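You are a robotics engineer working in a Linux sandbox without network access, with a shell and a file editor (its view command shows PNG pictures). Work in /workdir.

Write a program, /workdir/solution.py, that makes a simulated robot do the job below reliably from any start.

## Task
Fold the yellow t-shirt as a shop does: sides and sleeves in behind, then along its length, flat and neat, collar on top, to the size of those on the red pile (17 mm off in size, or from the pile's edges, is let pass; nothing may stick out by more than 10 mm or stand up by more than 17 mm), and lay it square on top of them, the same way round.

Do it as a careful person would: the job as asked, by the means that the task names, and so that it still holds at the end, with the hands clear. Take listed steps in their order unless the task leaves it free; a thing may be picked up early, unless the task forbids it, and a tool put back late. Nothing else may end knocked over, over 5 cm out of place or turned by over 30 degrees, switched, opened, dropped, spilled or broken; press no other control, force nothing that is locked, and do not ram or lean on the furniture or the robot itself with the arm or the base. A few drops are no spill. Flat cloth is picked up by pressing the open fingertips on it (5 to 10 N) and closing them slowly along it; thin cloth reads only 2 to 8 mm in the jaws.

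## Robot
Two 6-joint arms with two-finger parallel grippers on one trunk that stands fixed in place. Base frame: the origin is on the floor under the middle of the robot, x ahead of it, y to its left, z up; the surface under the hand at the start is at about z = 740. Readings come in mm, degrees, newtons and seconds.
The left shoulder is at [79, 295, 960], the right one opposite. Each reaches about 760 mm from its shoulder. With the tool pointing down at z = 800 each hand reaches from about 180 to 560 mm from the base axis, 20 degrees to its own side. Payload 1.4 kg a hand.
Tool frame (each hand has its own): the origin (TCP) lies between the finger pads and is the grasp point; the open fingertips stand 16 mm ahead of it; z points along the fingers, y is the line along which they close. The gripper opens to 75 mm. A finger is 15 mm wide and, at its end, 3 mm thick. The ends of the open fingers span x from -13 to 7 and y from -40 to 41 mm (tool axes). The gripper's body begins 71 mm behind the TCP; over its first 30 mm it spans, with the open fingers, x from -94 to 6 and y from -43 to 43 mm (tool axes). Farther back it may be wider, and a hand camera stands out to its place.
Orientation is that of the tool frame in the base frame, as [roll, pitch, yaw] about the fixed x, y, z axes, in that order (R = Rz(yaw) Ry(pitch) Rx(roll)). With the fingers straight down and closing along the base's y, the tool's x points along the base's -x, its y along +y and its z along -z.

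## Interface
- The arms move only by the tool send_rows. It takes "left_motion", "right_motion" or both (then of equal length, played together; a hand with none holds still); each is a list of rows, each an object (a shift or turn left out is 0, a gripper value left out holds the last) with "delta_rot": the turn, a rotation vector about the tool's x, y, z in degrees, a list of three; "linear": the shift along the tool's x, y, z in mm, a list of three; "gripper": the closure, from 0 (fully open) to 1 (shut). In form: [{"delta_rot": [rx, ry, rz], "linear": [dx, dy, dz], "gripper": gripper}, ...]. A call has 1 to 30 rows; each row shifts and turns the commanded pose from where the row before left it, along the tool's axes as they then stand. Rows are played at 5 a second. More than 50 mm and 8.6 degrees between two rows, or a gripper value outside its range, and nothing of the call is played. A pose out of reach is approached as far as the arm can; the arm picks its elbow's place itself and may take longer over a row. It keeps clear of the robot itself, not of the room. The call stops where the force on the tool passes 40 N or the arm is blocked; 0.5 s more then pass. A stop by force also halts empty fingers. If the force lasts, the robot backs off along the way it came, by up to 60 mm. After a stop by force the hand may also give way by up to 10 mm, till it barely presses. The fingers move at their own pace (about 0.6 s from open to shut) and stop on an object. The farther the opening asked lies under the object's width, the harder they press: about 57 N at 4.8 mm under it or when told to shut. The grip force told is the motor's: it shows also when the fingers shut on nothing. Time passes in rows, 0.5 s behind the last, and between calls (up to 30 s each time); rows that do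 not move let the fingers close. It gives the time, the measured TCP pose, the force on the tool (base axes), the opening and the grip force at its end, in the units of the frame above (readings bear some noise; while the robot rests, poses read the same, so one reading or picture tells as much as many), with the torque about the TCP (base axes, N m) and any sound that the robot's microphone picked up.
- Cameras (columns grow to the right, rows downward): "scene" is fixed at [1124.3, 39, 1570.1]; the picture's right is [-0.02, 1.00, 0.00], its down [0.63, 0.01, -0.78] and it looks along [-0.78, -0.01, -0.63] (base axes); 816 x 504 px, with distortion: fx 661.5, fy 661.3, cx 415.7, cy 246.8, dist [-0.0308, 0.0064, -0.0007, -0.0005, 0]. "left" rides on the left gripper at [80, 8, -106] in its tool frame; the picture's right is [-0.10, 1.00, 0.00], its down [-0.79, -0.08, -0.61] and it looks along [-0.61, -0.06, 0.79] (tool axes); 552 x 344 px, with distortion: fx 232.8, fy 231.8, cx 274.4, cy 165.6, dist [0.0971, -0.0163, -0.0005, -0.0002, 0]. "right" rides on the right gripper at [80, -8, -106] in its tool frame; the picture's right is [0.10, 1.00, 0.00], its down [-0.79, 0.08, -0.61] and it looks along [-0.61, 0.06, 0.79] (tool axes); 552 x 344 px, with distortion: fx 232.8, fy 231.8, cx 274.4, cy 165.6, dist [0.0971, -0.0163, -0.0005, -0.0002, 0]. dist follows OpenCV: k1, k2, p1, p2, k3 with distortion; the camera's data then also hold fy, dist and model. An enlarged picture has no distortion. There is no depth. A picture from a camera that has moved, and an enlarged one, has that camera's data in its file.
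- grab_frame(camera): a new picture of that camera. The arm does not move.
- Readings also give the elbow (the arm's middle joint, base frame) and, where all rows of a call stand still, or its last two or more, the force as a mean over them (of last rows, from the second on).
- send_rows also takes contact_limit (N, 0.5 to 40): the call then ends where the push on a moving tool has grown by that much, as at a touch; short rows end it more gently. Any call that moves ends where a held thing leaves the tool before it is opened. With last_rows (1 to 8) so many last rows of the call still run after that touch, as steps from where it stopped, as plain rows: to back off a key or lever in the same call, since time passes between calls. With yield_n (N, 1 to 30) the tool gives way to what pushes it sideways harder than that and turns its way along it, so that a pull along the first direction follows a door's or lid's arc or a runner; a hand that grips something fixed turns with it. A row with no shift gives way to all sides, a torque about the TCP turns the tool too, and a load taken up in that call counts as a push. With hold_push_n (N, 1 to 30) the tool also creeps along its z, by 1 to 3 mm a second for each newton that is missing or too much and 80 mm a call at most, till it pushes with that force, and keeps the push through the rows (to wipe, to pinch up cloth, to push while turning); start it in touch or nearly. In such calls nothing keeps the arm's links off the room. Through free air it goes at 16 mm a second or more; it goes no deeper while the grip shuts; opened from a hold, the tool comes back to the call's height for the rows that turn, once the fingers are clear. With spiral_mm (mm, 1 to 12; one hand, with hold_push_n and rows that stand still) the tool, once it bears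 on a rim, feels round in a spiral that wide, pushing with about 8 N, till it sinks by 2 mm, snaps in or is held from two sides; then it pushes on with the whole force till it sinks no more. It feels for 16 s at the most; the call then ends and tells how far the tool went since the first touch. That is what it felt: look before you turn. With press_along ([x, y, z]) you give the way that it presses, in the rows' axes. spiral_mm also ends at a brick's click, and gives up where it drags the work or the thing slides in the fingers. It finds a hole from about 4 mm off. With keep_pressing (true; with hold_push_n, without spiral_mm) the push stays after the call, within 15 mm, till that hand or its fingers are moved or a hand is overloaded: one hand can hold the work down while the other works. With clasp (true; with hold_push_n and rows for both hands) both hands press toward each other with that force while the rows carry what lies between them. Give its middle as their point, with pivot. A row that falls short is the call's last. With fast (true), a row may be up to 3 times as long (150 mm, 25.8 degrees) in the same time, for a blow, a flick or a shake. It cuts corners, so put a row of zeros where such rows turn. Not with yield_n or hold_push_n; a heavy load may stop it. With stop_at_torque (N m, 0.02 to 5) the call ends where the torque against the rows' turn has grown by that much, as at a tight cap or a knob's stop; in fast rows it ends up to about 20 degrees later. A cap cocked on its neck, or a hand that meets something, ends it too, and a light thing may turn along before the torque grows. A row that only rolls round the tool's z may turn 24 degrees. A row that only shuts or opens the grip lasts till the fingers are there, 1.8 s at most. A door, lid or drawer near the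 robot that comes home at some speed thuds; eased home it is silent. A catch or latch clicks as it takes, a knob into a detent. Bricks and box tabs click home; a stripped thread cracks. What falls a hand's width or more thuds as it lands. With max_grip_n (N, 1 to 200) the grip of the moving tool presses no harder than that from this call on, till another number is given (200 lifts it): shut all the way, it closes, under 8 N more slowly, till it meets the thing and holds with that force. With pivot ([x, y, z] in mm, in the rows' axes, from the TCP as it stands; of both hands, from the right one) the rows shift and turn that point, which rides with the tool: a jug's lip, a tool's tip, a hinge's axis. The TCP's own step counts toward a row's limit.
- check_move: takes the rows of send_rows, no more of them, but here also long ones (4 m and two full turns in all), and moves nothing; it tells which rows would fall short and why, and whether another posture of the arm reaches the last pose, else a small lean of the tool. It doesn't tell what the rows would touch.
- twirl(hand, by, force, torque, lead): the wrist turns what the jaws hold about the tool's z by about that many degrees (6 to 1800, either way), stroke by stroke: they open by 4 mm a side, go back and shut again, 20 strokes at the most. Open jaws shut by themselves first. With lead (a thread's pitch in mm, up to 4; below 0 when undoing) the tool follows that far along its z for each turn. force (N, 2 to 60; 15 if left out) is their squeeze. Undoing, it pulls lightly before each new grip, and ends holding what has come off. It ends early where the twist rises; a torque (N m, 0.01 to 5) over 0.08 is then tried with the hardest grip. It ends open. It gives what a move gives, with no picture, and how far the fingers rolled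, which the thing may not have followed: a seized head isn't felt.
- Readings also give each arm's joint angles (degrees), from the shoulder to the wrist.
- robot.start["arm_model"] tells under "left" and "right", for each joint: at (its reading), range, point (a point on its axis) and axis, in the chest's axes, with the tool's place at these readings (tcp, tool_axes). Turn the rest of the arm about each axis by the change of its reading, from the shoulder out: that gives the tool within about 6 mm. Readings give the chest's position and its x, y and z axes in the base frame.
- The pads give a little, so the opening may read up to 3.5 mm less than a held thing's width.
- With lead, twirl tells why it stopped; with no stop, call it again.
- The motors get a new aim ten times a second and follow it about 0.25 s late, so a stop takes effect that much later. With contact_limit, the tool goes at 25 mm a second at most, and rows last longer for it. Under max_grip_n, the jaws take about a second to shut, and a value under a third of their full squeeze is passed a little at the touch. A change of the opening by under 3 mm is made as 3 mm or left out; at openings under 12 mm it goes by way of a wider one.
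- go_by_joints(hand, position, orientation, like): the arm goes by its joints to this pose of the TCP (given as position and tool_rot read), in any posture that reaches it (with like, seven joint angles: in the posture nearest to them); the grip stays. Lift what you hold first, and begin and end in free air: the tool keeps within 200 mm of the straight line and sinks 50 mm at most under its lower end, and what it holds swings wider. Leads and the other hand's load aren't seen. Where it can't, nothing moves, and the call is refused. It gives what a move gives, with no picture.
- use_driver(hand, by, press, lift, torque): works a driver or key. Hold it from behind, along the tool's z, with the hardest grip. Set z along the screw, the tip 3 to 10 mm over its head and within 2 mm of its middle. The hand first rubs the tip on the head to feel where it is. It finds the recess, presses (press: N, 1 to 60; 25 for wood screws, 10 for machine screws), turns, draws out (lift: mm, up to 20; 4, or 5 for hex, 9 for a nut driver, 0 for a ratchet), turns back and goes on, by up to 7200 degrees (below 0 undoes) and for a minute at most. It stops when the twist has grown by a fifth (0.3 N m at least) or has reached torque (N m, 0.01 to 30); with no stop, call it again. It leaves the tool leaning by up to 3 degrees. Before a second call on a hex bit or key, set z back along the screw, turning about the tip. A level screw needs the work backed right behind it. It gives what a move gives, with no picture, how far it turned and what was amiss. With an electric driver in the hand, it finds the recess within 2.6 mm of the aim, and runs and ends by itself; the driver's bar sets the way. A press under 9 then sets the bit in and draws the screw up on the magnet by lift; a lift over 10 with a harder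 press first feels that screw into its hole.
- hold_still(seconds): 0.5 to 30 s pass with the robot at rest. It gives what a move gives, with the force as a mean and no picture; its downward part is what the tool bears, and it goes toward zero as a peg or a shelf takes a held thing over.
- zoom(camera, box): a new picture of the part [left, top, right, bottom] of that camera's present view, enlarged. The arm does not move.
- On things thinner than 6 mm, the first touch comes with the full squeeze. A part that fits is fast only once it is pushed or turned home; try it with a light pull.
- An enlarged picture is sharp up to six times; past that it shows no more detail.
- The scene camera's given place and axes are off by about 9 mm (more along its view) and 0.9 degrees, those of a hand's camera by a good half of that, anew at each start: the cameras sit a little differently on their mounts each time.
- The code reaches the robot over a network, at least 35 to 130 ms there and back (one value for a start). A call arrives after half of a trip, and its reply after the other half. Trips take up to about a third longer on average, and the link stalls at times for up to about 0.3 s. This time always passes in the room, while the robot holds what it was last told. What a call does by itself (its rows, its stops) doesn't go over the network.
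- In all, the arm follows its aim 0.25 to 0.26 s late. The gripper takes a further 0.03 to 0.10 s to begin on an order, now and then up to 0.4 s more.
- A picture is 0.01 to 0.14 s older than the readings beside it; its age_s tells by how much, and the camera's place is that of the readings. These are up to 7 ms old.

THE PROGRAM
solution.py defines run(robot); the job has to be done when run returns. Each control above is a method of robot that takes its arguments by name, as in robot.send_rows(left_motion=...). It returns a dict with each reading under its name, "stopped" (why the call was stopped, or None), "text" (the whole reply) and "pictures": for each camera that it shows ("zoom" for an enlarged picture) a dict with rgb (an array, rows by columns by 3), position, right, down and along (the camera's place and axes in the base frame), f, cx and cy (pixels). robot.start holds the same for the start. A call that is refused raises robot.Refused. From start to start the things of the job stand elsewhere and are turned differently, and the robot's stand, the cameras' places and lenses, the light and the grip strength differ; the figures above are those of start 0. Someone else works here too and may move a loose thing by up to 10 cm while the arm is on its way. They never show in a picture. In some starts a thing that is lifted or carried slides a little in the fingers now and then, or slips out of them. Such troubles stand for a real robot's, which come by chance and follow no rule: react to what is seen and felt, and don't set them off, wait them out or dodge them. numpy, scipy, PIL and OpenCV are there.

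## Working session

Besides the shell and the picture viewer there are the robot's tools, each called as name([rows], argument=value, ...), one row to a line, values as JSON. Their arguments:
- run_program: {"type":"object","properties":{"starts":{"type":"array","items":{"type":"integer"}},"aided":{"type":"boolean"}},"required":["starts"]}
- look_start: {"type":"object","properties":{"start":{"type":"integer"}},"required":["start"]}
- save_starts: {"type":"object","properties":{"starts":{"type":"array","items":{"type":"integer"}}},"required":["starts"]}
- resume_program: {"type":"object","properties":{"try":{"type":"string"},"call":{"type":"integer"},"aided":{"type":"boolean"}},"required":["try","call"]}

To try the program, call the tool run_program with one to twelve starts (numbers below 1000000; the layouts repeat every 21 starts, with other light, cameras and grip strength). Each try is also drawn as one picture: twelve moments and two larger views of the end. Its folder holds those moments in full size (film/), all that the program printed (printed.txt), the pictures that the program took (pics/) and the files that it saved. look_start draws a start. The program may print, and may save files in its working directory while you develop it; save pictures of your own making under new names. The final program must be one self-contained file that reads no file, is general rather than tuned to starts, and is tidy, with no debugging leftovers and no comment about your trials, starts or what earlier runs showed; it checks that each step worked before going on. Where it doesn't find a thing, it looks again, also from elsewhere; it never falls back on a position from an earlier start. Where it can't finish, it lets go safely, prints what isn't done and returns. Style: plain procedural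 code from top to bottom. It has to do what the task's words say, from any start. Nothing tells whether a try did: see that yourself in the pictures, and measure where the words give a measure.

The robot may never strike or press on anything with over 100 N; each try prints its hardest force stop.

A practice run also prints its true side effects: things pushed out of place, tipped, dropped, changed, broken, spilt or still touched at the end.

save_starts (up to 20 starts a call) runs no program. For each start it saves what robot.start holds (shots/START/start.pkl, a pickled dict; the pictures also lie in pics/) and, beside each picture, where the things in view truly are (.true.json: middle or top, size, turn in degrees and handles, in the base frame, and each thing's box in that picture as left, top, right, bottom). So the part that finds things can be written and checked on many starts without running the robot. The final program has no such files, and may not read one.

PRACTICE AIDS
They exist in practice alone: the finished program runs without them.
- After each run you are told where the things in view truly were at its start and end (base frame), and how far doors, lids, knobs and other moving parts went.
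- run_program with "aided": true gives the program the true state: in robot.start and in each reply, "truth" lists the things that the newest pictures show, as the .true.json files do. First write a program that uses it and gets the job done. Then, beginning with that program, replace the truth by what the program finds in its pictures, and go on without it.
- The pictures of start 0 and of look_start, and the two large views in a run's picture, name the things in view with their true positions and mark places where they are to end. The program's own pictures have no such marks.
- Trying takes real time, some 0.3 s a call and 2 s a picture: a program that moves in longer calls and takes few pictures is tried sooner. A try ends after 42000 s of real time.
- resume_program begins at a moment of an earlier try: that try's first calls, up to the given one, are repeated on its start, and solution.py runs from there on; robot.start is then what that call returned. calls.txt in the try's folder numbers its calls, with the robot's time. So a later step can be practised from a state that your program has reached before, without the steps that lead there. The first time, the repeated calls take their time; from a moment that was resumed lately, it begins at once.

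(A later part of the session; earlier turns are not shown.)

```bash
cd /workdir/dev; cat parts/p4_spread.py; cat hooks.py
```

```text
# ---------------------------------------------------------------- spreading the shirt

LONGEST_HANG = 520.0
DRAWS = [(0, 0), (110, 0), (210, 0), (210, -20), (210, 20)]
DRAW_GRIP = np.array([[-45.0, 0]])                       # where cloth that has been laid is pressed to draw it on
TUG_GRIPS = mirrored([-10, 80])                          # on the shoulders, beside the collar


def way_up(first, top, level, hang, count=6):
    """Places through which a hand lifts cloth till it hangs free above `top`, and the share of the way."""
    share = np.linspace(0, 1, count + 1)
    heights = first[2] + 30 + (level + hang + 15 - first[2] - 30) * (1 - (1 - share) ** 1.3)
    return np.vstack([first, at_height(first[:2] + (top - first[:2]) * share[:, None] ** 1.3, heights)]), np.r_[0, share]


def way_down(lay, level, hang, run):
    """Places through which a hand lays hanging cloth out behind it; it draws the cloth at first and ends steeply."""
    share = np.array([0.87, 0.72, 0.56, 0.4, 0.26, 0.13, 0.05, 0])
    return at_height(lay[:2] - run * share[:, None] ** 1.35 * heading(lay[2]), level + 15 + hang * share)


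def plan_draw_out(bot, grip, jaws, level):
    """The move that lifts the shirt at one grip and lays it out in a line, so that its lowest point trails."""
    lays = all_poses(bot)
    lying = [[-x, y] for x in (120, 300, 470) for y in (-90, 90)]
    lays = lays[lying_room(bot, placed(lays, lying)).min(1) > -60]
    tops = moved(lays, -LONGEST_HANG)[:, :2]
    common = ease(lying_room(bot, placed(lays, lying)), off_platform(tops) - 30) + length(tops - grip) / 1500
    for ends in ([[0, 0], [-410, 40]], [[0, 0], [-480, -40]]):
        common += np.min([pinching_cost(bot, hands, lays, ends, None) for hands in (HANDS, HANDS[::-1])], 0) / 2
    options = []
    for hand in HANDS:
        cost = common + ease(laying_room(bot, hand, lays[:, :2]), pinching_room(bot, hand, grip[None]),
                             lifting_room(bot, hand, at_height(tops, bot.table_z + LONGEST_HANG + 15)))
        options += [(cost[i], hand, lays[i], tops[i]) for i in best_few(lays, cost, 3)]
    for _, hand, lay, top in sorted(options, key=lambda option: option[0]):
        track = np.vstack([way_up(at_height(grip, level), top, bot.table_z, LONGEST_HANG)[0],
                           way_down(lay, bot.table_z, LONGEST_HANG, LONGEST_HANG)])
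        move = plan_move(bot, {hand: track}, {hand: jaws}, np.zeros(len(track)), (50, 1000))
        if move.strain < UNFIT - 3:
            move.kind, move.lay, move.lying = "line", lay, to_table(lay, lying + [[20, 0], [-LONGEST_HANG, 0]])
            move.speeds = np.r_[150, [480] * 6, [400] * 5, [260] * 3]
            return move


def swing_to(hands, apart, lays, side):
    """How far the line between two hands turns, without their crossing, from the bearing `apart` to its place in each lay."""
    ahead = 90 * SIDE[hands[0]]
    return wrap(lays[..., 2] + 90 * side - ahead) - wrap(apart - ahead)


def laying_cost(bot, hands, lays, side, cloth):
    """How hard it is for two hands to lay hanging cloth out, the first hand ending on this side (1 left) of each lay."""
    ends, tops = (dict(zip(hands, np.moveaxis(placed(lays, mirrored([x, side * cloth.span / 2])), 1, 0))) for x in (0, -cloth.run))
    cost = ease(pair_room(bot, ends), pair_room(bot, tops))
    for hand in hands:
        cost += ease(710 - length(ends[hand] - bot.arms[hand].root[:2]), off_platform(ends[hand]) - 40, off_pile(bot, ends[hand]) - 35,
                     off_platform(tops[hand]) - 15,
                     lifting_room(bot, hand, at_height(tops[hand], bot.table_z + cloth.hang + 15)) + 10)
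    return cost


def plan_lay(bot, hands, grips, jaws, lay, side, cloth):
    """The move that lifts cloth at two grips and lays it out."""
    apart = grips[0] - grips[1]
    swing = swing_to(hands, bearing(apart), lay, side)
    up, share = way_up(at_height(grips.mean(0), bot.table_z), moved(lay, -cloth.run)[:2], bot.table_z, cloth.hang)
    middles = np.vstack([up, way_down(lay, bot.table_z, cloth.hang, cloth.run)])
    share = np.r_[share, np.ones(len(middles) - len(share))]
    spans = length(apart) + (cloth.span - length(apart)) * share
    halves = at_height(heading(bearing(apart) + swing * share) * spans[:, None] / 2, 0)
    move = plan_move(bot, dict(zip(hands, (middles + halves, middles - halves))), dict(zip(hands, jaws)), swing * share,
                     cloth.slack, dict.fromkeys(hands, np.r_[cloth.comb * heading(lay[2]), 0]))
    move.speeds = np.r_[150, [min(cloth.hang + 60, 380)] * (len(middles) - 5), [200] * 3]
    return move


def drawn_on(lays, way, swing):
    """The poses of cloth, laid at these poses, that is drawn on so far at an angle to its axis; it turns as a trailer does."""
    return moved(moved(lays, 0, 0, swing), way, 0, -swing * np.exp(-way / 250))


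def lay_options(bot, grips, cloth, lying, wanted, way, swing):
    """The most promising lays after which the cloth is drawn on like this: the cost, the hands, the side and the lay of each.

    Till it is drawn on, its end may lie on the pile or hang a little over the table's rim.
    """
    lays = all_poses(bot)
    trail = placed(lays, np.vstack([lying, mirrored([-cloth.run, 120])]))
    rooms = np.minimum(table_room(bot, trail) + 110, off_platform(trail) + 20) if way else lying_room(bot, trail)
    lays, common = lays[rooms.min(1) > -50], ease(rooms[rooms.min(1) > -50])
    rests = drawn_on(lays, way, swing)
    if way:
        track = np.hstack([placed(poses, DRAW_GRIP) for poses in (lays, rests)])
        common += (3 + way / 100 + abs(swing) / 10 + ease(lying_room(bot, placed(rests, lying)))
                   + np.min([ease(pinching_room(bot, hand, track) - 15) for hand in HANDS], 0))
    options = []
    for side, hands in itertools.product((1, -1), (HANDS, HANDS[::-1])):
        cost = (common + laying_cost(bot, hands, lays, side, cloth) + pinching_cost(bot, hands, np.zeros((1, 3)), grips, None)
                + 0.5 * (swing_to(hands, bearing(grips[0] - grips[1]), lays, side) / 120) ** 2)
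        fair = np.flatnonzero(cost < cost.min() + 18)
        cost = cost[fair] + wanted(rests[fair], side)
        options += [(cost[i], hands, side, lays[fair[i]]) for i in best_few(lays[fair], cost, 4)]
    return sorted(options, key=lambda option: option[0])[:8]


def plan_spread(bot, kind, grips, jaws, cloth, lying, wanted):
    """The best move that lifts the shirt at two grips, stretches it and lays it out behind the hands; None if there is none.

    `lying` are points of the cloth in the frame of a lay.
    `wanted(lays, side)` gives the further cost of each lay in which the first grip ends on that side (1 left).
    Where the hands have little room in common, one of them then draws the cloth on.
    """
    best = None
    for way, swing in cloth.draws:
        if best and best.cost < 12:
            break
        for cost, hands, side, lay in lay_options(bot, grips, cloth, lying, wanted, way, swing):
            if best and best.cost < cost + 1.5:
                break
            move = plan_lay(bot, hands, grips, jaws, lay, side, cloth)
            move.kind, move.side, move.cost, move.lay = kind, side, cost + move.strain / 3, drawn_on(lay, way, swing)
            move.lying = to_table(move.lay, lying)
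            if way:
                poses = np.array([drawn_on(lay, gone, swing) for gone in np.linspace(0, way, 6)])
                move.then = plan_slide(bot, poses, [((hand,), DRAW_GRIP, 0) for hand in HANDS])
                move.cost += move.then.cost / 2
            if move.strain < UNFIT - 3 and move.cost < (best.cost if best else np.inf):
                best = move
    return best


def regrip_cost(bot, poses, grips, jaws=None):
    return np.min([pinching_cost(bot, hands, poses, grips, jaws) for hands in (HANDS, HANDS[::-1])], 0)


def plan_by_ends(bot, shirt, kind, ends, regrips):
    """Spread the shirt by two tips that lie far apart; it should then be easy to pinch at each pair of `regrips`."""
    grips, jaws = zip(*(grip_at_tip(shirt, end) for end in ends))
    cloth = SimpleNamespace(span=max(length(grips[0] - grips[1]) + 30, 450), hang=320, run=335, slack=(50, 70), comb=0, draws=DRAWS[:1])
    lying = np.vstack([mirrored(point) for point in ((10, 250), (10, 80), (-160, 200), (-160, 70), (-310, 140), (-310, 40))])

    def wanted(lays, side):
        return np.mean([np.minimum(regrip_cost(bot, lays, pair), 20) for pair in regrips], 0)

    return plan_spread(bot, kind, np.array(grips), jaws, cloth, lying, wanted)


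def plan_from_line(bot, shirt, lay):
    """Spread a shirt that was laid in a line by its two ends; if one is a cuff, the shoulders come to trail."""
    along = from_table(lay, shirt.outline)[:, 0]
    ends = [tip_near(shirt, shirt.outline[i], 25) for i in (along.argmax(), along.argmin())]
    regrips = [np.multiply(pair, [1, side]) for pair in ([[-175, 165], [-280, -90]], [[-15, 205], [-230, 40]]) for side in (1, -1)]
    return np.ptp(along) > 360 and plan_by_ends(bot, shirt, "ends", ends, regrips)


def plan_from_ends(bot, shirt, lay):
    """Spread a shirt that was laid by two ends anew, by the tip that trailed and by one of them.

    A notch between that tip and the nearer end is an armpit, so that the tip and the farther end are cuffs. Else it is the hem.
    """
    (x, y), blunt = from_table(lay, shirt.outline).T, 100 * cloth_around(shirt, 40)
    tips = [np.argmax(y + 0.3 * x - blunt), np.argmin(x + 1.5 * blunt), np.argmax(0.3 * x - y - blunt)]
    edges = [np.roll(shirt.outline, -first, 0)[:(last - first) % len(x) + 1] for first, last in zip(tips, tips[1:])]
    short, long = sorted(edges, key=lambda edge: length(edge[-1] - edge[0]))
    if from_table(np.r_[short[0], bearing(short[-1] - short[0])], short)[:, 1].mean() > 6:
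        return plan_by_ends(bot, shirt, "cuffs", long[[0, -1]], [mirrored([-290, 130])])
    hem = hem_between(*short[[0, -1]])
    return hem is not None and plan_by_hem(bot, shirt, hem, None)


def shoulder_grips(shirt, pose, farthest):
    """Two places just inside the shoulders, as far from the collar as both run on unfolded, and that distance."""
    steps, facing = np.arange(7, farthest // 4 + 3), outward(shirt.outline, 4)
    runs = [(length(shirt.outline - to_table(pose, [0, side * 53])).argmin() + side * steps) % len(facing) for side in (1, -1)]
    unfolded = np.all([np.abs(side * wrap(facing[run] - pose[2]) - 33) < 32 for side, run in zip((1, -1), runs)], 0)
    last = max(np.cumprod(unfolded).sum() - 3, 0)
    return np.array([shirt.outline[run[last]] - 14 * heading(facing[run[last]]) for run in runs]), 4.0 * steps[last]


def plan_by_shoulders(bot, shirt, pose, face_up):
    """Lay the shirt out flat by its shoulders, if possible face down and where it is easily folded."""
    grips, distance = shoulder_grips(shirt, pose, 80 if face_up else 124)
    x, y = -13 - 0.42 * distance, 47 + 0.9 * distance
    dev_say("shoulders at", x, y, from_table(pose, grips))  #DEV
    cloth = SimpleNamespace(span=max(2 * y, length(grips[0] - grips[1])) + 8, hang=SHIRT_LENGTH + x, run=SHIRT_LENGTH + x + 45,
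                            slack=(35, 30), comb=25, draws=DRAWS)

    def wanted(lays, side):
        if face_up != (side < 0):
            return 20 + regrip_cost(bot, lays, mirrored([0, 125]), 0)
        if face_up:
            return regrip_cost(bot, lays, mirrored(HEM_CORNER - [x - 13, 30])) + 0.3 * np.minimum(folding_cost(bot, moved(lays, -x)), 20)
        return folding_cost(bot, moved(lays, -x)) + 0.3 * np.minimum(regrip_cost(bot, lays, TUG_GRIPS - [x - 10, 0]), 10)

    move = plan_spread(bot, "shoulders", grips, [pose[2]] * 2, cloth, LYING - [x, 0], wanted)
    if move:
        move.neck, move.face_up = moved(move.lay, -x)[:2], face_up != (move.side < 0)
    return move


def plan_by_hem(bot, shirt, pose, face_up):
    """Lay the shirt out by the corners of its hem: face down if its face is known, else with the shoulders in reach."""
    grips = grips_near(shirt, pose, mirrored(HEM_CORNER), 13)
    apart = length(grips[0] - grips[1])
    cloth = SimpleNamespace(span=np.clip(290, apart + 10, apart + 70), hang=415, run=450, slack=(45, 45), comb=25, draws=DRAWS)
    lying = np.vstack([mirrored(point) for point in ((15, 155), (15, 50), (-130, 160), (-130, 50), (-270, 220), (-270, 70), (-350, 170), (-420, 60))])

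    def wanted(lays, side):
        cost = regrip_cost(bot, lays, mirrored([-370, 125]), 0)
        return np.minimum(cost + 8, 0.7 * folding_cost(bot, moved(lays, -417, 0, 180))) if face_up == (side > 0) else cost + (8 if face_up is None else 20)

    move = plan_spread(bot, "hem", to_table(pose, grips), [pose[2]] * 2, cloth, lying, wanted)
    if move:
        move.neck, move.face_up = moved(move.lay, -415)[:2], None if face_up is None else face_up != (move.side > 0)
    return move


def plan_tug(bot, shirt, yoke):
    """The short pull at the collar that draws a ridge out of the yoke of a shirt whose body lies flat; else None."""
    pose = flat_pose(bot, shirt, yoke, HEM_RIM, 0)
    if pose is None or off_box(from_table(pose, yoke[:2]), np.array([-70, -40]), np.array([-7, 40])) > 0:
        return None
    for points in (TUG_GRIPS, TUG_GRIPS.mean(0)[None]):
        grips = grips_near(shirt, yoke, points, 11)
        ends = to_table(pose, grips + [8, from_table(pose, yoke[:2])[1] / 2])
        move = plan_draw(bot, to_table(yoke, grips), ends, bot.table_z - 3, yoke[2], 0)
        move.kind, move.opening, move.lying, move.neck, move.face_up = "tug", 30.0, to_table(pose, LYING), pose[:2], False
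        dev_say("tug? strain %.1f" % move.strain, from_table(pose, yoke[:2]))  #DEV
        if move.strain < 4 * EASY:
            return move


def plan_line(bot, shirt, last):
    """The move that draws the shirt out by a cuff, or else by the sharpest tip that a hand can reach."""
    out_of_reach = np.maximum(25 - np.max([pinching_room(bot, hand, shirt.outline) for hand in HANDS], 0), 0)
    cost = cloth_around(shirt, 40) + out_of_reach / 40
    if last and last.kind == "line":
        cost += 0.001 * from_table(last.lay, shirt.outline)[:, 0]
    else:
        cuff = to_table(match_rim(shirt, CUFF_RIM)[0], HALF_SHIRT[5:7])
        cost += 0.004 * length(shirt.outline[:, None] - cuff).min(1)
    for _ in range(5):
        tip = shirt.outline[cost.argmin()]
        grip, jaws = grip_at_tip(shirt, tip)
        move = plan_draw_out(bot, grip, jaws, bot.pile.top if off_pile(bot, grip) < -10 else bot.table_z)
        if move:
            return move
        cost += (length(shirt.outline - tip) < 50) + out_of_reach / 50


def plan_off_pile(bot, shirt):
    """The move that takes the shirt off the pile, if most of it lies there; else None."""
    if np.mean(off_pile(bot, shirt.points) < 0) < 0.6:
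        return None
    rim = np.maximum(off_pile(bot, shirt.points), map_value(shirt.distance, shirt.points))
    distance = np.min([length(shirt.points - bot.arms[hand].root[:2]) for hand in HANDS], 0)
    cost = 5 * np.maximum(rim + 35, 0) + 3 * np.maximum(distance - 630, 0) + length(from_table(bot.pile.pose, shirt.points) - [100, 90])
    return plan_draw_out(bot, shirt.points[cost.argmin()], bot.pile.pose[2], bot.pile.top)


def flat_pose(bot, shirt, pose, part, leeway):
    """The pose of a shirt near the given one if this part of its body and shoulders lies flat, as far as it is on the table; else None."""
    part = part & ((table_room(bot, to_table(pose, SHIRT_RIM)) > 5) | HEM_RIM)
    pose, _ = match_rim(shirt, BODY_RIM & part, pose[2] + np.arange(-36, 37, 3.0))
    gaps = rim_gaps(shirt, pose)[0]
    dev_say("flat?", pose, "gaps body %.0f yoke %.0f" % (gaps[part & BODY_RIM].max(), gaps[part & (RIM_X > -30)].max(initial=-99)))  #DEV
    return pose if gaps[part & (BODY_RIM | (RIM_X > -30))].max() < 15 + leeway else None


def sleeve_tip(shirt, pose, side):
    """The middle of the outermost part of a sleeve, in the shirt's frame."""
    x, y = from_table(pose, shirt.points).T * [[1], [side]]
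    reach = np.max(y, where=x > -270, initial=0)
    return np.array([np.mean(x[(x > -270) & (y > reach - 35)]), side * reach])


def ready_pose(bot, shirt, yoke, leeway):
    """The pose of a shirt, with its neck at `yoke`, that lies flat enough to be folded; else None."""
    pose = flat_pose(bot, shirt, yoke, True, leeway)
    if pose is None or length(pose[:2] - yoke[:2]) > 22 + leeway:
        return None
    dev_say("sleeves", [sleeve_tip(shirt, pose, side) for side in (1, -1)], "neck", from_table(pose, yoke[:2]))  #DEV
    return pose if min(side * sleeve_tip(shirt, pose, side)[1] for side in (1, -1)) > 172 - 2 * leeway else None


def plan_next_lay(bot, shirt, yoke, hem, face_up, moves):
    """The better of the lays by the shoulders and by the hem, after these kinds of moves; None if neither can be done."""
    lays = [yoke is not None and moves.count("shoulders") < 3 and plan_by_shoulders(bot, shirt, yoke, face_up),
            hem is not None and moves.count("hem") < 3 and plan_by_hem(bot, shirt, hem, face_up)]
    return min(filter(None, lays), default=None,
               key=lambda lay: lay.cost + 3 * (lay.kind == "hem") + 8 * (moves[-1:] == [lay.kind] and not face_up))


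def spread(bot):
    """Work on the shirt till it lies flat and face down; gives it and its pose."""
    shirt, last, moves = find_shirt(bot, None, 8), None, []
    while bot.reply["time_s"] < PATIENCE:
        move, kind = plan_off_pile(bot, shirt), last and last.kind
        if not move and len(shirt.points) * CELL ** 2 > 65000:
            yoke, hem, face_up = find_yoke(shirt, last and last.neck), find_hem(shirt), last and last.face_up
            if yoke is None and hem is not None and table_room(bot, hem[:2]) < 10 and has_chest(shirt, hem):
                yoke = hem
            if yoke is not None:
                face_up = shows_front(bot, shirt, yoke, bot.table_z + 3)
            if yoke is not None and not face_up:
                move = moves.count("tug") < 3 and moves[-2:] != ["tug"] * 2 and plan_tug(bot, shirt, yoke)
                pose = None if move else ready_pose(bot, shirt, yoke, 1.5 * max(len(moves) - 4, 0))
                if pose is not None:
                    return shirt, pose
            if hem is None and kind in ("shoulders", "cuffs"):
                hem = trailing_hem(shirt, last.lay)
            move = move or plan_next_lay(bot, shirt, yoke, hem, face_up, moves)
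        if not move and kind in ("line", "ends"):
            move = (plan_from_line if kind == "line" else plan_from_ends)(bot, shirt, last.lay)
        move = move or plan_line(bot, shirt, last)
        if not move:
            raise GiveUp("the shirt is not spread out: no hand can lift it")
        last = move if carry_out(bot, move) else None
        if last and last.then:
            slide(bot, last.then)
        moves = [] if move.kind == "line" else moves + [move.kind]
        shirt = find_shirt(bot, move.lying if last else np.vstack([move.lying, shirt.outline[::20]]))
    raise GiveUp("the shirt is not spread out")
# ================= development hooks
import os, sys, time, pickle, traceback
np.set_printoptions(precision=1,suppress=True,linewidth=220)
try: START=int(os.getcwd().split('start')[-1].split('_')[0])
except Exception: START=0
DEV=SimpleNamespace(last='heap',marks=[],t0=time.time(),limit=140*60,peeks=True,spoilt=0)
ALONE=[44,46,48,49,50,57]; HEM_FIRST=[49,50,57,61]; BOTH_LENGTH=[48,57]
def dev_say(*a): print(*a,flush=True)
def _things(bot,name): return [t for t in (getattr(bot.robot,'truth',None) or []) if name in t['name']]
def slim(bot):
    return {k:v for k,v in vars(bot).items() if k in('errors','arms','scene_errors','table','table_z','pile','mounts','casts','fingertips')}|{'lenses':{h:{k:v for k,v in l.items() if k!='rgb'} for h,l in bot.lenses.items()}}
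def dev_pile(bot): print('PILE',bot.pile.pose,bot.pile.size,[(t['centre'],t['yaw']) for t in _things(bot,'red')])
def dev_look(bot,shirt,height):
    bot.robot.note('look',what=DEV.last,bot=slim(bot),views=[{a:b for a,b in vars(v).items() if a not in('masks','rgb')} for v in shirt.views],outline=shirt.outline,truth=bot.robot.truth,marks=DEV.marks,height=height)
    y=_things(bot,'yellow'); print(f'LOOK #{bot.robot.n} after {DEV.last} t={(time.time()-DEV.t0)/60:.0f}min area',len(shirt.points)*4,'views',len(shirt.views),{k:y[0][k] for k in('centre','top_z')} if y else None,[t['centre'] for t in _things(bot,'red')] if height>40 else '',flush=True)
    DEV.marks=[]
    if getattr(DEV,'check',None): print('   after release',edge_beyond(bot,shirt.views[1:],*DEV.check)); DEV.check=None
    if time.time()-DEV.t0>DEV.limit-(25*60 if DEV.last.split()[0] in('line','ends','cuffs') else 0): raise GiveUp('dev time limit')
def dev_neck(bot,pose):
    y=_things(bot,'yellow'); return ('neck',from_table(pose,y[0]['neck'][:2])) if y else ''
def dev_truth_face(bot,pose):
    y=_things(bot,'yellow')
    if not y: return None
    c=from_table(pose,np.array(y[0]['own_corners'])[:,:2])[:,1]; return bool(c[3]>c[2])
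def dev_face(bot,pose,picture,score,limit):
    face=dev_truth_face(bot,pose); bot.robot.note('collar',picture=picture.astype('f2'),face=face,pose=pose,after=DEV.last,neck=dev_neck(bot,pose)); print('FACE truly','up' if face else 'down','score %.3f'%score,'WRONG' if face!=(score>limit) else '',dev_neck(bot,pose))
def dev_edge(bot,side,x,y):
    bins=[(a,(x>=a)&(x<a+80)) for a in range(-420,-30,80)]; print('   edge pts',side,len(x),' '.join(f'{a+40}:{np.median(y[m]):.0f}({m.sum()})' for a,m in bins if m.any()))
def dev_line(line,side): DEV.line=line,side
def dev_trimmed(bot,move,marks,done):
    if done and move.trim:
        if move.kind=='side': move.trim(bot,marks); DEV.check=DEV.line
        print('   trimmed',{h:tip_now(bot,h)-m for h,m in marks.items()})
def dev_move(bot,move):
    DEV.last=getattr(move,'kind','slide'); slide=DEV.last=='slide'
    P={h:tip_pose(bot.arms[h],p[[0,-1 if slide else -3]]) for h,p in move.paths.items()}; DEV.marks=[p for t,_ in P.values() for p in t]
    print('MOVE',DEV.last,'strain %.1f'%move.strain,'cost %.1f'%getattr(move,'cost',0),getattr(move,'lay',getattr(move,'goal','')),*[f"{h} {t[0]}->{t[1]} jaws {bearing(T[:,:,1])} lean {np.degrees(np.arccos(-T[:,2,2]))}" for h,(t,T) in P.items()],getattr(move,'dev',''),flush=True)
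    bot.robot.note('move',kind=DEV.last,paths=move.paths)
def dev_note(bot,what,move):
    i={'missed':0,'got':0,'slid':-1}.get(what,-3)
    print('  ',what,*[f"{h} {tip_now(bot,h)-tip_pose(bot.arms[h],p[i])[0]} w{bot.reply[h+'_gripper_width']}" for h,p in move.paths.items()],bot.reply['stopped'] or '',flush=True)
    if what in('missed','lost'): DEV.last+=' '+what; print(bot.reply['text'][:400])
    if what in('laid','lost','missed','slid') and DEV.peeks:
        dev_peek(bot,np.mean([tip_now(bot,h) for h in move.paths],0),260,f'{DEV.last} {what}')
def dev_peek(bot,point,half,tag):
    lens=bot.robot.start['pictures']['scene']; v=SimpleNamespace(camera='scene',nudge=np.zeros(3),told=told_pose(lens)); W,H=816,504
    C,A=camera_pose(bot,v); c=pixels_of(lens,(point-C)@A); r=lens['f']*half/length(point-C)*np.array([1,H/W]); c=np.clip(c,r,[W,H]-r)
    try: bot.robot.zoom(camera='scene',box=np.clip(np.r_[c-r,c+r],0,[W,H,W,H]).astype(int).tolist()); bot.robot.note('peek',tag=tag)
    except Exception as e: print('peek',e)
def dev_folded(bot,shirt,pose,size):
    out=off_box(from_table(pose,shirt.outline),-size/2,size/2); print('FOLDED',pose,size,'out %.1f in %.1f'%(out.max(),out.min()),dev_neck(bot,pose)); bot.robot.note('box',pose=pose,size=size)
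def dev_spoilt(bot,faults):
    print('SPOILT' if faults else 'DONE',*faults); DEV.spoilt+=1
def dev_heights(bot,pose,points):
    y=_things(bot,'yellow'); h=points[:,2]
    if len(h): print('HEIGHTS n',len(h),'median',np.median(h),'p99',np.percentile(h,99),'max',h.max(),'at',from_table(bot.pile.pose,points[h.argmax(),:2]),'true',y[0]['top_z']-782 if y else None)
    DEV.last='pats'
def dev_verdict(bot,pack,pose,size,points,corners,red):
    y=_things(bot,'yellow'); r=[t for t in _things(bot,'red') if t['centre'][2]>760]
    print('VERDICT size',size-bot.pile.size,'corners',(corners-corners_of(bot.pile.size)).ravel(),'out %.1f'%off_box(from_table(pose,pack.outline),-size/2,size/2).max(),'red',red.sum())
    if y and r:
        P=np.r_[r[0]['centre'][:2],r[0]['yaw']+90.]; print('   true corners',from_table(P,np.array(y[0]['corners'])[:,:2]).ravel(),'neck',from_table(P,y[0]['neck'][:2]),'top',y[0]['top_z']-782)
V=SimpleNamespace(alone=int(os.environ.get('ALONE',START in ALONE)),first=int(os.environ.get('FIRST',START in HEM_FIRST)))
FIRST=V.first
_try=try_move
def try_move(bot,shirt,pose,*ways): return _try(bot,shirt,pose,*(ways[-1:] if V.alone and not(START in BOTH_LENGTH and ways[-1][0]>ONE_HANDED) else ways))
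_run=run
def run(robot):
    print(V)
    try: _run(Rec(robot))
    except Exception: traceback.print_exc(file=sys.stdout)
    print('END cpu',time.process_time(),'min',(time.time()-DEV.t0)/60); print(' '*3000)
```

```bash
cd /workdir/dev; ls /workdir; ls /workdir/runs 2>/dev/null | tail -3; cat summ.py | head -40; cat show4.py; python3 summ.py 031 37 56
```

```text
dev
pics
runs
shots
solution.py
start0
view
031_start59
031_start61
031_start76
import sys,glob,re
for d in sorted(glob.glob(f'/workdir/runs/{sys.argv[1]}_start*'),key=lambda d:int(d.split('start')[-1])):
    s=int(d.split('start')[-1])
    if sys.argv[2:] and str(s) not in sys.argv[2:]: continue
    out=[]
    for l in open(d+'/printed.txt'):
        w=l.split()
        if not w: continue
        if w[0]=='MOVE': out.append({'shoulders':'sh','slide':'~'}.get(w[1],w[1]))
        elif w[0] in('missed','lost'): out[-1]+='!'+w[0][0]
        elif w[0]=='LOOK' and out: out[-1]+=w[1]
        elif w[0]=='FACE': out.append(('U' if w[2]=='up' else 'D')+('(WRONG)' if 'WRONG' in l else ''))
        elif w[0] in('SPOILT','DONE','Not','The','Traceback','VERDICT','PAT'): out.append('\n     **'+l.strip()[:110]+'**' if w[0]!='PAT' else 'pat')
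        elif w[0]=='ON': out.append('['+l.strip()[8:]+']')
        elif w[0]=='END': out.append(f'cpu {float(w[2]):.0f} min {float(w[4]):.0f}')
    print(s,f'(L{s%21}):',*out)
"""show4.py run [starts] : the spreading phases"""
from dbg import *
import glob,os
from show import draw
from multiprocessing import Pool
opt=dict(a.split('=') for a in sys.argv[2:] if '=' in a); S=[a for a in sys.argv[2:] if '=' not in a]; N=int(opt.get('cols',12)); size=int(opt.get('size',660)); res=float(opt.get('res',4.))
runs=[f'{sys.argv[1]}_start{s}' for s in S] or sorted((os.path.basename(p) for p in glob.glob(f'/workdir/runs/{sys.argv[1]}_*')),key=lambda r:int(r.split('start')[1]))
def one(r):
    L=[l for l in looks(r) if l[0].split()[0] in('line','ends','shoulders','hem','tug','cuffs','open','corner') and l[3]['marks']]
    row=[(draw(*l,size,res),f"{r.split('start')[1]} #{l[3]['n']} {l[0][:5]}") for l in L]
    return row+[(row[0][0]*0,'')]*(-len(row)%N)
with Pool(2) as p: R=sum(p.map(one,runs),[])
sheet([a for a,_ in R],'/workdir/view/a.png',N,labels=[b for _,b in R])
37 (L16): line#56 ends#71 cuffs#86 D hem ~#108 line#120 ends#132 U cuffs#150 U line#165 ends#180 D sh#198 line#213 ends#228 U line#246 ends!m#260 line#278 ends#296 D line#313 
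     **Not done: dev time limit** cpu 383 min 120
56 (L14): line#56 ends#74 line#89 ends#104 hem ~#132 line#144 ends#162 line#174 ends#195 line#207 ends#222 D sh ~#241 line#256 ends#271 line#283 
     **Not done: dev time limit** cpu 177 min 117
```

```bash
cd /workdir/dev; ./py show4.py 031 37 56
```

```text
(no output)
```

View /workdir/view/a.png

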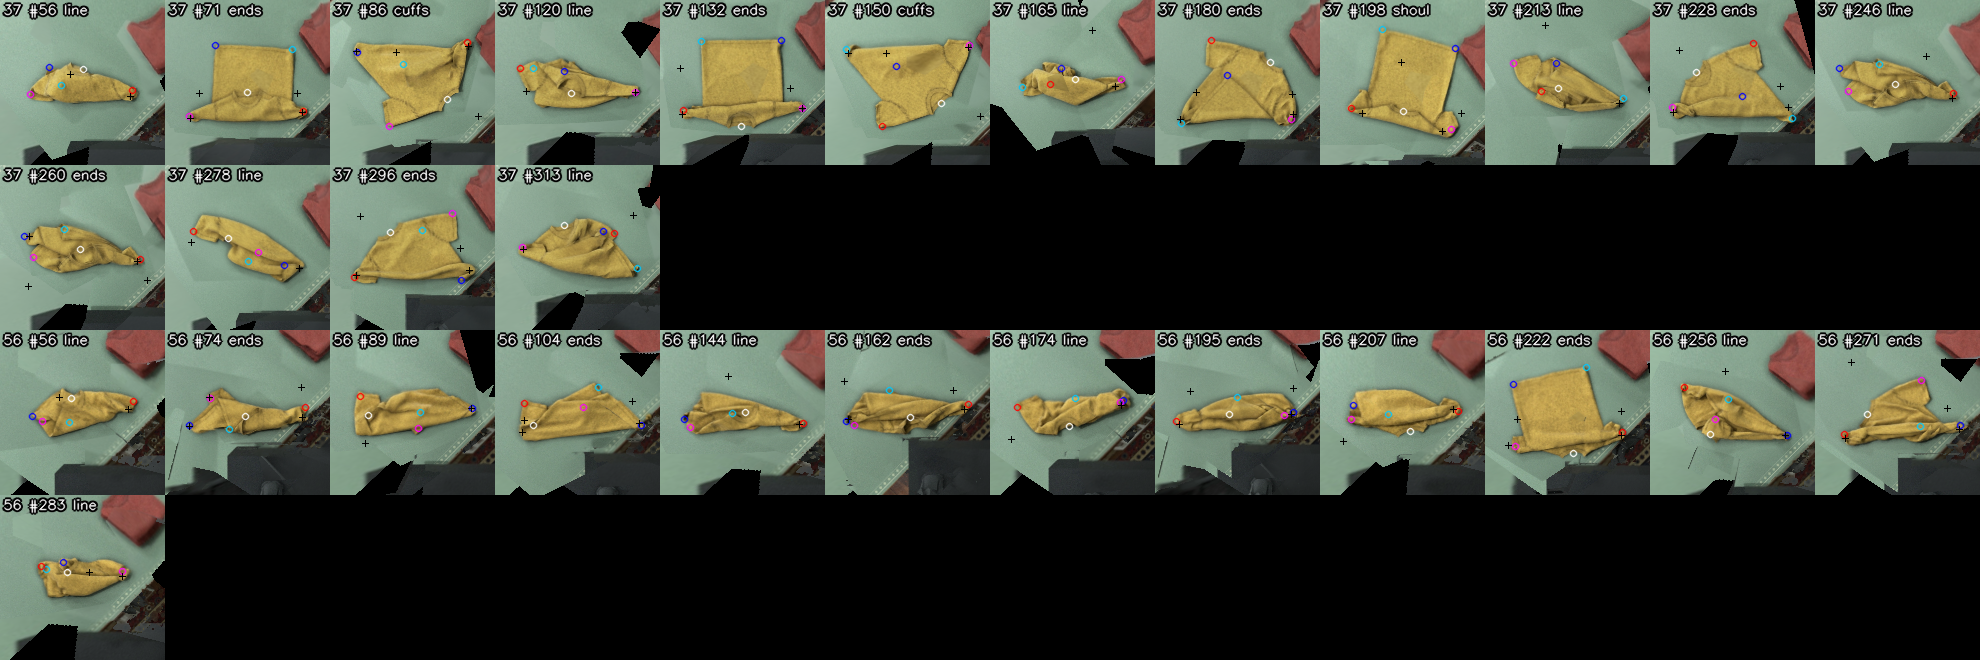

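```bash
cd /workdir/dev; cat widths.py; python3 widths.py 030; python3 widths.py 031
```

```text
import glob,re,sys
for d in sorted(glob.glob(f'/workdir/runs/{sys.argv[1]}_start*'),key=lambda d:int(d.split('start')[-1])):
    out=[];last=''
    for l in open(d+'/printed.txt'):
        if l.startswith('MOVE'): last=l.split()[1][:2]+('' if 'left' in l and 'right' in l else '1')
        if l.startswith('PAT'): last='pat'
        if l.startswith('PILE'): p=re.findall(r'-?\d+\.\d*',l)[3:5]; out.append(f'P{float(p[0]):.0f}x{float(p[1]):.0f}')
        if l.startswith('FOLDED'): v=[float(x) for x in re.findall(r'-?\d+\.\d*',l)]; out.append(f'{last}:{v[3]:.0f}x{v[4]:.0f}+{v[5]:.0f}')
        if l.startswith('HEIGHTS'): out.append('h'+l.split()[8]+'/'+l.split()[-1])
        if l.startswith(('SPOILT','DONE')): out.append(l[:4]+'\n    ')
    print(d.split('start')[-1],*out)
23 P226x183 si:428x176+8 sl:425x179+7 le:430x180+9 P224x184 le:225x185+4 to1:223x189+9 nu1:225x192+5 h40.0/43.0 pat:224x193+5 h32.0/38.0 DONE
    
24 P225x183 si:430x176+5 sl:430x177+4 P227x181 le:233x186+19 sl1:232x182+21 to1:229x186+13 nu1:228x181+18 nu1:230x189+8 nu1:234x190+8 h42.0/43.0 pat:235x189+10 h36.0/33.0 pat:237x189+9 h30.0/33.0 DONE
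    
25 P225x187 SPOI
     si:430x180+3 sl:432x182+4 le:432x183+4 P224x185 le:217x182+5 sl1:211x181+7 to1:210x179+6 to1:210x183+6 h42.0/51.0 pat:213x188+4 nu1:213x186+12 nu1:217x188+17 h42.0/44.0 pat:213x188+13 h32.0/44.0 SPOI
     si:435x172+7 sl:436x173+5 P220x187 le:229x177+2 sl1:227x179+2 to1:221x186+5 nu1:214x191+11 nu1:211x199+15 nu1:212x198+15 h40.0/42.0 pat:216x201+14 nu1:214x208+14 h44.0/45.0 pat:218x209+13 nu1:224x210+14 h36.0/34.0 SPOI
    
27 P219x182 si:427x179+4 sl:432x176+6 P221x185 le:229x181+7 to1:223x188+6 nu1:224x186+5 h38.0/42.0 pat:226x188+6 h32.0/33.0 DONE
    
28 P233x185 si:432x176+16 sl:430x173+14 le:431x178+14 P226x185 le:229x185+4 sl1:229x182+6 to1:237x192+16 nu1:240x196+14 nu1:243x193+16 h34.0/40.0 pat:244x192+14 h30.0/34.0 SPOI
     si:427x182+4 sl:430x179+5 le:429x180+9 P224x185 le:230x184+3 sl1:230x182+2 to1:223x189+6 nu1:224x191+8 h36.0/41.0 pat:226x193+8 h30.0/35.0 DONE
    
31 P220x188 si:433x186+9 sl:436x187+3 P221x188 le:219x203+6 to1:218x210+4 nu1:218x210+8 nu1:222x211+12 h28.0/43.0 SPOI
     SPOI
     si:427x184+13 sl:430x186+9 P222x187 le:224x195+2 to1:219x198+3 nu1:223x201+4 h36.0/40.0 pat:222x204+3 nu1:224x206+4 h42.0/34.0 pat:226x207+4 h30.0/34.0 SPOI
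    
35 P225x184
42 P224x188 si:426x181+7 sl:420x188+9 P218x192 le:243x193+5 sl1:246x190+7 to1:246x201+4 nu1:238x212+6 nu1:240x210+6 nu1:240x208+6 h38.0/36.0 pat:243x207+7 nu1:242x211+8 h36.0/32.0 pat:238x207+8 h28.0/33.0 SPOI
     si:433x186+12 sl:434x178+13 P225x200 le:206x191+3 sl1:207x191+4 to1:219x205+5 h42.0/41.0 pat:219x204+4 h40.0/37.0 pat:219x206+6 h36.0/35.0 DONE
    
43 P228x185 si:432x187+4 sl:433x182+8 P229x185 le:230x193+2 sl1:230x196+4 to1:223x200+5 nu1:222x197+2 h38.0/36.0 pat:227x199+5 nu1:227x197+5 h32.0/39.0 DONE
    
47 P222x189 si:432x187+4 sl:428x187+3 P224x193 le:226x184+5 sl1:228x188+5 to1:227x197+4 nu1:224x198+4 nu1:228x195+4 nu1:230x195+4 h60.0/40.0 pat:231x194+4 h32.0/34.0 DONE
    
54 P225x189 si:422x185+7 sl:406x187+11 P224x191 le:232x218+6 sl1:230x216+10 to1:222x245+6 SPOI
     si:430x188+5 sl:435x185+5 P221x191 le:226x196+2 to1:220x197+8 nu1:219x204+3 nu1:217x205+4 h36.0/40.0 pat:213x210+5 h70.0/32.0 pat:219x208+4 h32.0/32.0 SPOI
    
55 P275x178 SPOI
     si:418x168+7 sl:413x176+7 sl:412x177+11 sl:414x177+12 P290x168 le:280x186+11 sl1:280x191+7 to1:249x219+12 SPOI
     SPOI
     si:426x166+4 sl:417x168+8 sl:410x164+11 P281x168 le:276x199+21 SPOI
    
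37 P226x182
44 P226x184 si1:426x172+11 P226x185 le1:211x191+2 sl1:220x194+3 to1:222x196+9 nu1:222x195+7 h40.0/47.0 pat:223x202+4 h34.0/45.0 pat:224x199+7 h34.0/44.0 SPOI
    
46 P226x185 si1:418x191+8 P226x186 le1:211x204+9 sl1:215x200+8 to1:228x212+8 nu1:235x213+6 nu1:234x212+7 nu1:236x214+7 nu1:238x220+13 SPOI
    
48 P224x187 si1:425x178+5 P224x186 le:206x188+12 sl1:211x192+12 to1:223x203+24 nu1:230x214+17 h34.0/36.0 pat:230x216+15 h32.0/36.0 SPOI
     si1:426x180+9 P224x185 le:233x197+4 sl1:235x199+4
49 P232x185 si1:424x181+12 P230x186 le1:213x195+5 sl1:218x195+5 to1:224x206+7 nu1:218x206+8 nu1:219x203+6 h44.0/44.0 pat:228x207+9 h30.0/34.0 SPOI
    
50 P222x186 si1:425x179+5 P223x186 le1:241x190+17 sl1:239x191+18 to1:239x191+16 to1:228x204+12 nu1:228x202+12 h46.0/49.0 pat:231x206+10 h40.0/39.0 pat:232x205+11 h34.0/38.0 SPOI
    
53 P225x190 si1:433x177+11 sl:418x192+8 sl:425x186+10 sl:416x190+8 P224x189 le:233x195+10 sl1:234x198+9 to1:227x219+7 nu1:228x213+12 h46.0/44.0 pat:228x213+17 h46.0/44.0 pat:227x213+17 nu1:228x212+18 h42.0/42.0 pat:241x213+18 h66.0/42.0 SPOI
    
56 P224x181
57 P222x185 si1:433x172+7 sl:428x178+7 sl:430x178+6 P223x183 le:220x180+2 to1:219x189+4 nu1:223x188+4 h46.0/45.0 pat:223x195+4 h32.0/33.0 DONE
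    
59 P228x185 si:435x180+10 P227x184 le1:208x185+11 sl1:208x187+10 to1:213x191+13 nu1:220x198+12 nu1:221x202+10 nu1:217x207+11 h62.0/62.0 pat:224x208+12 nu1:219x207+15 h46.0/54.0
61 P225x186 SPOI
     SPOI
     SPOI
    
76 P220x185 si1:432x181+3 sl:430x180+6 sl:424x173+14 le:214x181+10 SPOI
    
```

```bash
cd /workdir/dev; cat parts/p2z_shape.py
```

```text
# ---------------------------------------------------------------- the shirt's shape

PILE_HEIGHT = 42.0
# One half of the flat shirt's outline in its own frame: x toward the collar, from the collar's top.
SHIRT_LENGTH, HALF_WIDTH = 430.0, 155.0
HALF_SHIRT = np.array([[-16.0, 0], [-12, 30], [0, 53], [-38, 134], [-72, 190], [-109, 243], [-189, 201], [-173, 157],
                       [-SHIRT_LENGTH, HALF_WIDTH], [-SHIRT_LENGTH, 0]])
CUFF, HEM_CORNER = HALF_SHIRT[5:7].mean(0), HALF_SHIRT[8]
SHIRT_CORNERS = np.vstack([HALF_SHIRT, HALF_SHIRT[-2::-1] * [1, -1]])
SHIRT_RIM = np.vstack([between(a, b, length(b - a) / 7) for a, b in zip(SHIRT_CORNERS, SHIRT_CORNERS[1:])])
RIM_X, RIM_Y = SHIRT_RIM.T
LYING = np.vstack([mirrored(point) for point in (*HALF_SHIRT[[2, 3, 5, 8]], (-230, 205), (-330, HALF_WIDTH), (-SHIRT_LENGTH, 50),
                                                 (-140, 70), (-290, 50))])
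TOP_RIM = RIM_X > -200
YOKE_RIM = RIM_X > -50
HEM_RIM = RIM_X < -270
BODY_RIM = (RIM_X < -235) | (RIM_X > -22)
CUFF_RIM = (SHIRT_RIM @ [-0.47, 0.88] > 238) & TOP_RIM


def outward(outline, reach):
    """Bearings of a counter-clockwise outline's outer side."""
    return bearing(np.roll(outline, -reach, 0) - np.roll(outline, reach, 0)) - 90


def rim_gaps(shirt, pose):
    """For each point of the flat shirt's rim: how far outside the cloth it lies, and how well on the outline (0 to 1)."""
    places = to_table(pose, SHIRT_RIM)
    nearest = cKDTree(shirt.outline).query(places)[1]
    skew = wrap(outward(shirt.outline, 3)[nearest] - outward(SHIRT_RIM, 2) - pose[2])
    gaps = map_value(shirt.distance, places)
    return gaps, np.exp(-(gaps / 9) ** 2 - (skew / 30) ** 2)


def settle_pose(shirt, pose, points):
    return least_squares(lambda p: map_value(shirt.distance, to_table(p, points)), pose, loss="cauchy", f_scale=4,
                         x_scale=[1, 1, 0.3], max_nfev=25).x


def match_rim(shirt, part, angles=np.arange(0, 360, 3.0)):
    """The pose in which a part of the flat shirt's rim lies best on the outline, and the share of it that does."""
    outline, bearings = shirt.outline[::2], outward(shirt.outline, 3)[::2]
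    points, middle = SHIRT_RIM[part], SHIRT_RIM[part].mean(0)
    corner = outline.mean(0) - 600
    peaks = []
    for angle in angles:
        seen, model = np.nonzero(np.abs(wrap(bearings[:, None] - outward(SHIRT_RIM, 2)[part] - angle)) < 20)
        middles = outline[seen] - to_table(np.array([0, 0, angle]), points[model] - middle)
        votes = np.bincount(np.clip((middles - corner) / 6, 0, 199).astype(int) @ [200, 1], minlength=40000)
        votes = cv2.GaussianBlur(votes.reshape(200, 200).astype(np.float32), (0, 0), 1.1)
        place = corner + 6 * (np.array(np.unravel_index(votes.argmax(), votes.shape)) + 0.5)
        peaks.append((votes.max(), moved(np.r_[place, angle], *-middle)))
    heights = np.array([height for height, _ in peaks])
    summits = np.flatnonzero(heights == ndimage.maximum_filter1d(heights, 7, mode="wrap"))
    poses = [settle_pose(shirt, peaks[i][1], points) for i in summits[np.argsort(-heights[summits])[:5]]]
    shares = [rim_gaps(shirt, pose)[1][part].mean() for pose in poses]
    return poses[np.argmax(shares)], max(shares)


def has_chest(shirt, pose):
    """Whether there is cloth where a shirt at this pose has its chest."""
    points = np.mgrid[-130:-45:10, -90:90:10].reshape(2, -1).T
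    return (map_value(shirt.distance, to_table(pose, points)) < 0).mean() > 0.85


def find_neck(shirt):
    """The stretch of the outline that is most like a notch between two sloping shoulders: its misfit and the shirt's pose by it."""
    steps = np.arange(-28, 29)
    stretches = shirt.outline[(np.arange(len(shirt.outline))[:, None] + steps) % len(shirt.outline)]
    found = []
    for half in range(10, 16):
        right, left = stretches[:, 28 - half], stretches[:, 28 + half]
        across, width = unit(left - right), length(left - right)[:, None] / 2
        x, y = (((stretches - (left + right)[:, None] / 2) * axis[:, None]).sum(-1) for axis in (across[:, ::-1] * [1, -1], across))
        shapes = np.stack([(np.abs(steps) < half) * (1 - (y / width) ** 2), (steps < -half) * (-y - width), (steps > half) * (y - width)], -1)
        sizes = np.clip(-(shapes * x[..., None]).sum(1) / ((shapes ** 2).sum(1) + 1e-9), [9, 0.3, 0.3], [24, 1, 1])
        misses = (x + (shapes * sizes[:, None]).sum(-1)) * np.where(np.abs(steps) <= half + 2, 1, 0.35)
        misfit = np.sqrt((misses ** 2).mean(1)) + np.abs(width[:, 0] - 50) / 25
        best = misfit.argmin()
        found.append((misfit[best], np.r_[(left[best] + right[best]) / 2, bearing(across[best]) - 90]))
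    return min(found, key=lambda neck: neck[0])


def find_yoke(shirt, expected):
    """The shirt's pose by its neck and shoulders, or None; less is asked of them near a place where they are expected."""
    misfit, pose = find_neck(shirt)
    dev_say("neck? %.2f" % misfit, pose)  #DEV
    if misfit > (2.6 if expected is not None and length(pose[:2] - expected) < 90 else 1.65):
        pose, share = max((match_rim(shirt, TOP_RIM & (side * RIM_Y > -90)) for side in (1, -1)), key=lambda match: match[1])
        dev_say("one side? %.2f" % share, pose)  #DEV
        if share < 0.66:
            return None
    return pose if has_chest(shirt, pose) else None


def find_hem(shirt):
    """The shirt's pose by its hem with both sides, or else with one; None if the outline shows neither."""
    pose, share = match_rim(shirt, HEM_RIM)
    dev_say("hem? %.2f" % share, pose)  #DEV
    if share > 0.7:
        return pose
    pose, share = max((match_rim(shirt, (RIM_X < -425) | ((RIM_X < -300) & (side * RIM_Y > 0))) for side in (1, -1)),
                      key=lambda match: match[1])
    dev_say("hem, one side? %.2f" % share, pose)  #DEV
    return pose if share > 0.83 else None


def hem_between(left, right):
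    """The pose of a shirt with the corners of its hem at these places; None if they are too near or too far apart for that."""
    if 190 < length(right - left) < 340:
        return moved(np.r_[(left + right) / 2, bearing(right - left) + 90], SHIRT_LENGTH)


def trailing_hem(shirt, lay):
    """The pose of a shirt that was laid with its collar ahead, by the two corners that trailed; None if there are no such."""
    (x, y), blunt = from_table(lay, shirt.outline).T, 100 * cloth_around(shirt, 40)
    corners = [np.argmin(x - 0.6 * side * y + blunt) for side in (1, -1)]
    return hem_between(*shirt.outline[corners]) if x[corners].max() < -200 else None


def cloth_around(shirt, radius):
    """For each point of the outline, the share of a disk round it that is cloth: a quarter at a square corner."""
    counts = cKDTree(shirt.points).query_ball_point(shirt.outline, radius, return_length=True)
    return counts * CELL ** 2 / (np.pi * radius ** 2)


def tip_near(shirt, place, reach):
    """The sharpest point of the outline near a place on it."""
    distance = length(shirt.outline - place)
    return shirt.outline[np.argmin(np.where(distance < reach, cloth_around(shirt, 40), 1) + 0.001 * distance)]


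def grip_at_tip(shirt, tip):
    """Where to pinch a tip of the outline, and the bearing along which the jaws should close."""
    inward = unit(shirt.points[length(shirt.points - tip) < 40].mean(0) - tip)
    return tip + 18 * inward, bearing(inward)


def grips_near(shirt, pose, points, inset):
    """The points nearest to the given ones that lie so far inside the cloth, all in the frame of a pose."""
    inside = from_table(pose, shirt.points[map_value(shirt.distance, shirt.points) < -inset])
    return inside[cKDTree(inside).query(points)[1]]


def measure_folded(shape, angle):
    """A folded shirt with its collar toward about this bearing: the pose of its middle, and its length and width."""
    pose, clear = np.r_[shape.points.mean(0), angle], off_platform(shape.outline) > 8
    for _ in range(4):
        x, y = from_table(pose, shape.outline).T
        facing = wrap(outward(shape.outline, 4) - pose[2])
        along = clear & (x > x.min() + 25) & (x < x.max() - 45)
        left, right = along & (np.abs(facing - 90) < 40), along & (np.abs(facing + 90) < 40)
        bottom = clear & (np.abs(facing) > 140) & (x < x.min() + 45)
        if min(left.sum(), right.sum(), bottom.sum()) < 5:
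            raise Spoilt("the folded shirt has no clear edges")
        slopes = [np.polyfit(x[side], y[side], 1)[0] for side in (left, right)]
        low, high = np.array([np.median(x[bottom]), np.median(y[right])]), np.array([x.max(), np.median(y[left])])
        pose = moved(pose, *(low + high) / 2, np.degrees(np.arctan(np.mean(slopes))))
    return pose, high - low


def whole_thickness(bot, seen, colour, level):
    """The shape of a folded shirt that lies on a level, with all that its views show at any height of it."""
    shape = shape_of(np.any([seen.patch] + [colour_map(bot, seen.views, colour, level + z) for z in (1, 23)], 0))
    shape.views = [view for view in seen.views if view.camera in HANDS]
    return shape


def seams_ahead(bot, pile, pose):
    """How much of dark seams, as at a neckline, the top of the pile shows in the front half of a pose."""
    grid = at_height(to_table(pose, np.moveaxis(np.mgrid[5:80, -65:66], 0, -1)), bot.table_z + PILE_HEIGHT).astype(np.float32)
    seams = [0.0]
    for view in pile.views:
        red = cv2.erode(seen_at(bot, view, view.masks, grid)[..., 2], disk(12)) > 127
        level = cv2.GaussianBlur(np.log(seen_at(bot, view, view.rgb, grid).sum(-1, dtype=np.float32) + 4), (0, 0), 2)
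        seams += list(cv2.morphologyEx(level, cv2.MORPH_BLACKHAT, disk(10))[red])
    return np.mean(np.square(seams))


def find_pile(bot):
    """Find the top shirt of the red pile: its pose, with x toward its collar, and its size."""
    near = bot.pile and to_table(bot.pile.pose, corners_of(bot.pile.size + 40))
    pile = whole_thickness(bot, find_patch(bot, 2, bot.table_z + 33, near, "red pile"), 2, bot.table_z + PILE_HEIGHT / 2)
    centre, size, angle = cv2.minAreaRect(pile.outline.astype(np.float32))
    angle = max(angle + 90 * (size[1] > size[0]) + np.array([0, 180]), key=lambda angle: seams_ahead(bot, pile, np.r_[centre, angle]))
    pose, size = measure_folded(pile, wrap(angle))
    sizes = (bot.pile.sizes if bot.pile else []) + [size]
    bot.pile = SimpleNamespace(pose=pose, sizes=sizes, size=np.median(sizes, 0), top=bot.table_z + PILE_HEIGHT)
    dev_pile(bot)  #DEV


def find_shirt(bot, near=None, height=3):
    shirt = find_patch(bot, 1, bot.table_z + height, near, "yellow shirt")
    dev_look(bot, shirt, height)  #DEV
    return shirt


def close_up(bot, grid):
    """The brightness of a grid of points in space, from an enlarged picture by the hand that sees them best."""
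    samples = grid[::14, ::15].reshape(-1, 3)
    postures = {hand: np.vstack([joints_now(bot, hand), bot.lookouts[hand]]) for hand in HANDS}
    quality = {hand: sight_quality(bot, hand, postures[hand], samples).min(1) + 0.15 * (np.arange(len(postures[hand])) == 0)
               for hand in HANDS}
    hand = max(HANDS, key=lambda hand: quality[hand].max())
    if quality[hand].argmax() > 0:
        travel(bot, {hand: postures[hand][quality[hand].argmax()]})
        regain_aim(bot)
    view = snap(bot, hand)
    settle_view(bot, view)
    place, axes = camera_pose(bot, view)
    pixels = pixels_of(view.lens, (samples - place) @ axes)
    box = np.clip(np.r_[pixels.min(0) - 4, pixels.max(0) + 4], [0, 0, 20, 20], [531, 323, 551, 343])
    picture = bot.robot.zoom(camera=hand, box=box.astype(int).tolist())["pictures"]["zoom"]
    pixels = pixels_of({key: picture[key] for key in ("f", "cx", "cy")}, (grid - place) @ axes @ view.told[1].T @ told_pose(picture)[1])
    light = cv2.GaussianBlur(picture["rgb"][..., :2].mean(-1, dtype=np.float32), (0, 0), 0.8)
    return cv2.remap(light, pixels.astype(np.float32), None, cv2.INTER_LINEAR, borderMode=cv2.BORDER_REPLICATE)


def shows_front(bot, shirt, pose, level, folded=False):
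    """Whether the front of the shirt is on top: its deep neckline shows as two dark arcs well inside the outline.

    On a flat shirt the arcs have to run on unbroken, which tells them from creases. On a folded one they may be bent or lie aside.
    """
    grid = to_table(pose, np.moveaxis(np.mgrid[25:-116:-1, -90:91], 0, -1))
    picture = close_up(bot, at_height(grid, level))
    blur, aside, faintest = (0.8, 45, 0.03) if folded else (1.3, 15, 0.012)
    light = np.log(cv2.GaussianBlur(picture, (0, 0), blur) + 4)
    seams = np.minimum(cv2.morphologyEx(light, cv2.MORPH_BLACKHAT, disk(4)), 0.15) * (map_value(shirt.distance, grid) < -19)
    depth, bend, middle, y = np.meshgrid(np.arange(45, 90.0), np.arange(0.008, 0.02, 0.002), np.arange(-aside, aside + 1, 3), np.arange(-30, 31, 2))
    arcs = np.array([ndimage.map_coordinates(seams, [25 + depth - inner - tighter * bend * y ** 2, 90 + middle + y], order=1)
                     for inner, tighter in ((0, 1), (13, 1.25))])
    darkness = (arcs.mean(-1) if folded else np.percentile(arcs, 35, -1)).min(0).max()
    dev_face(bot, pose, picture, darkness, faintest)  #DEV
    return darkness > faintest
```

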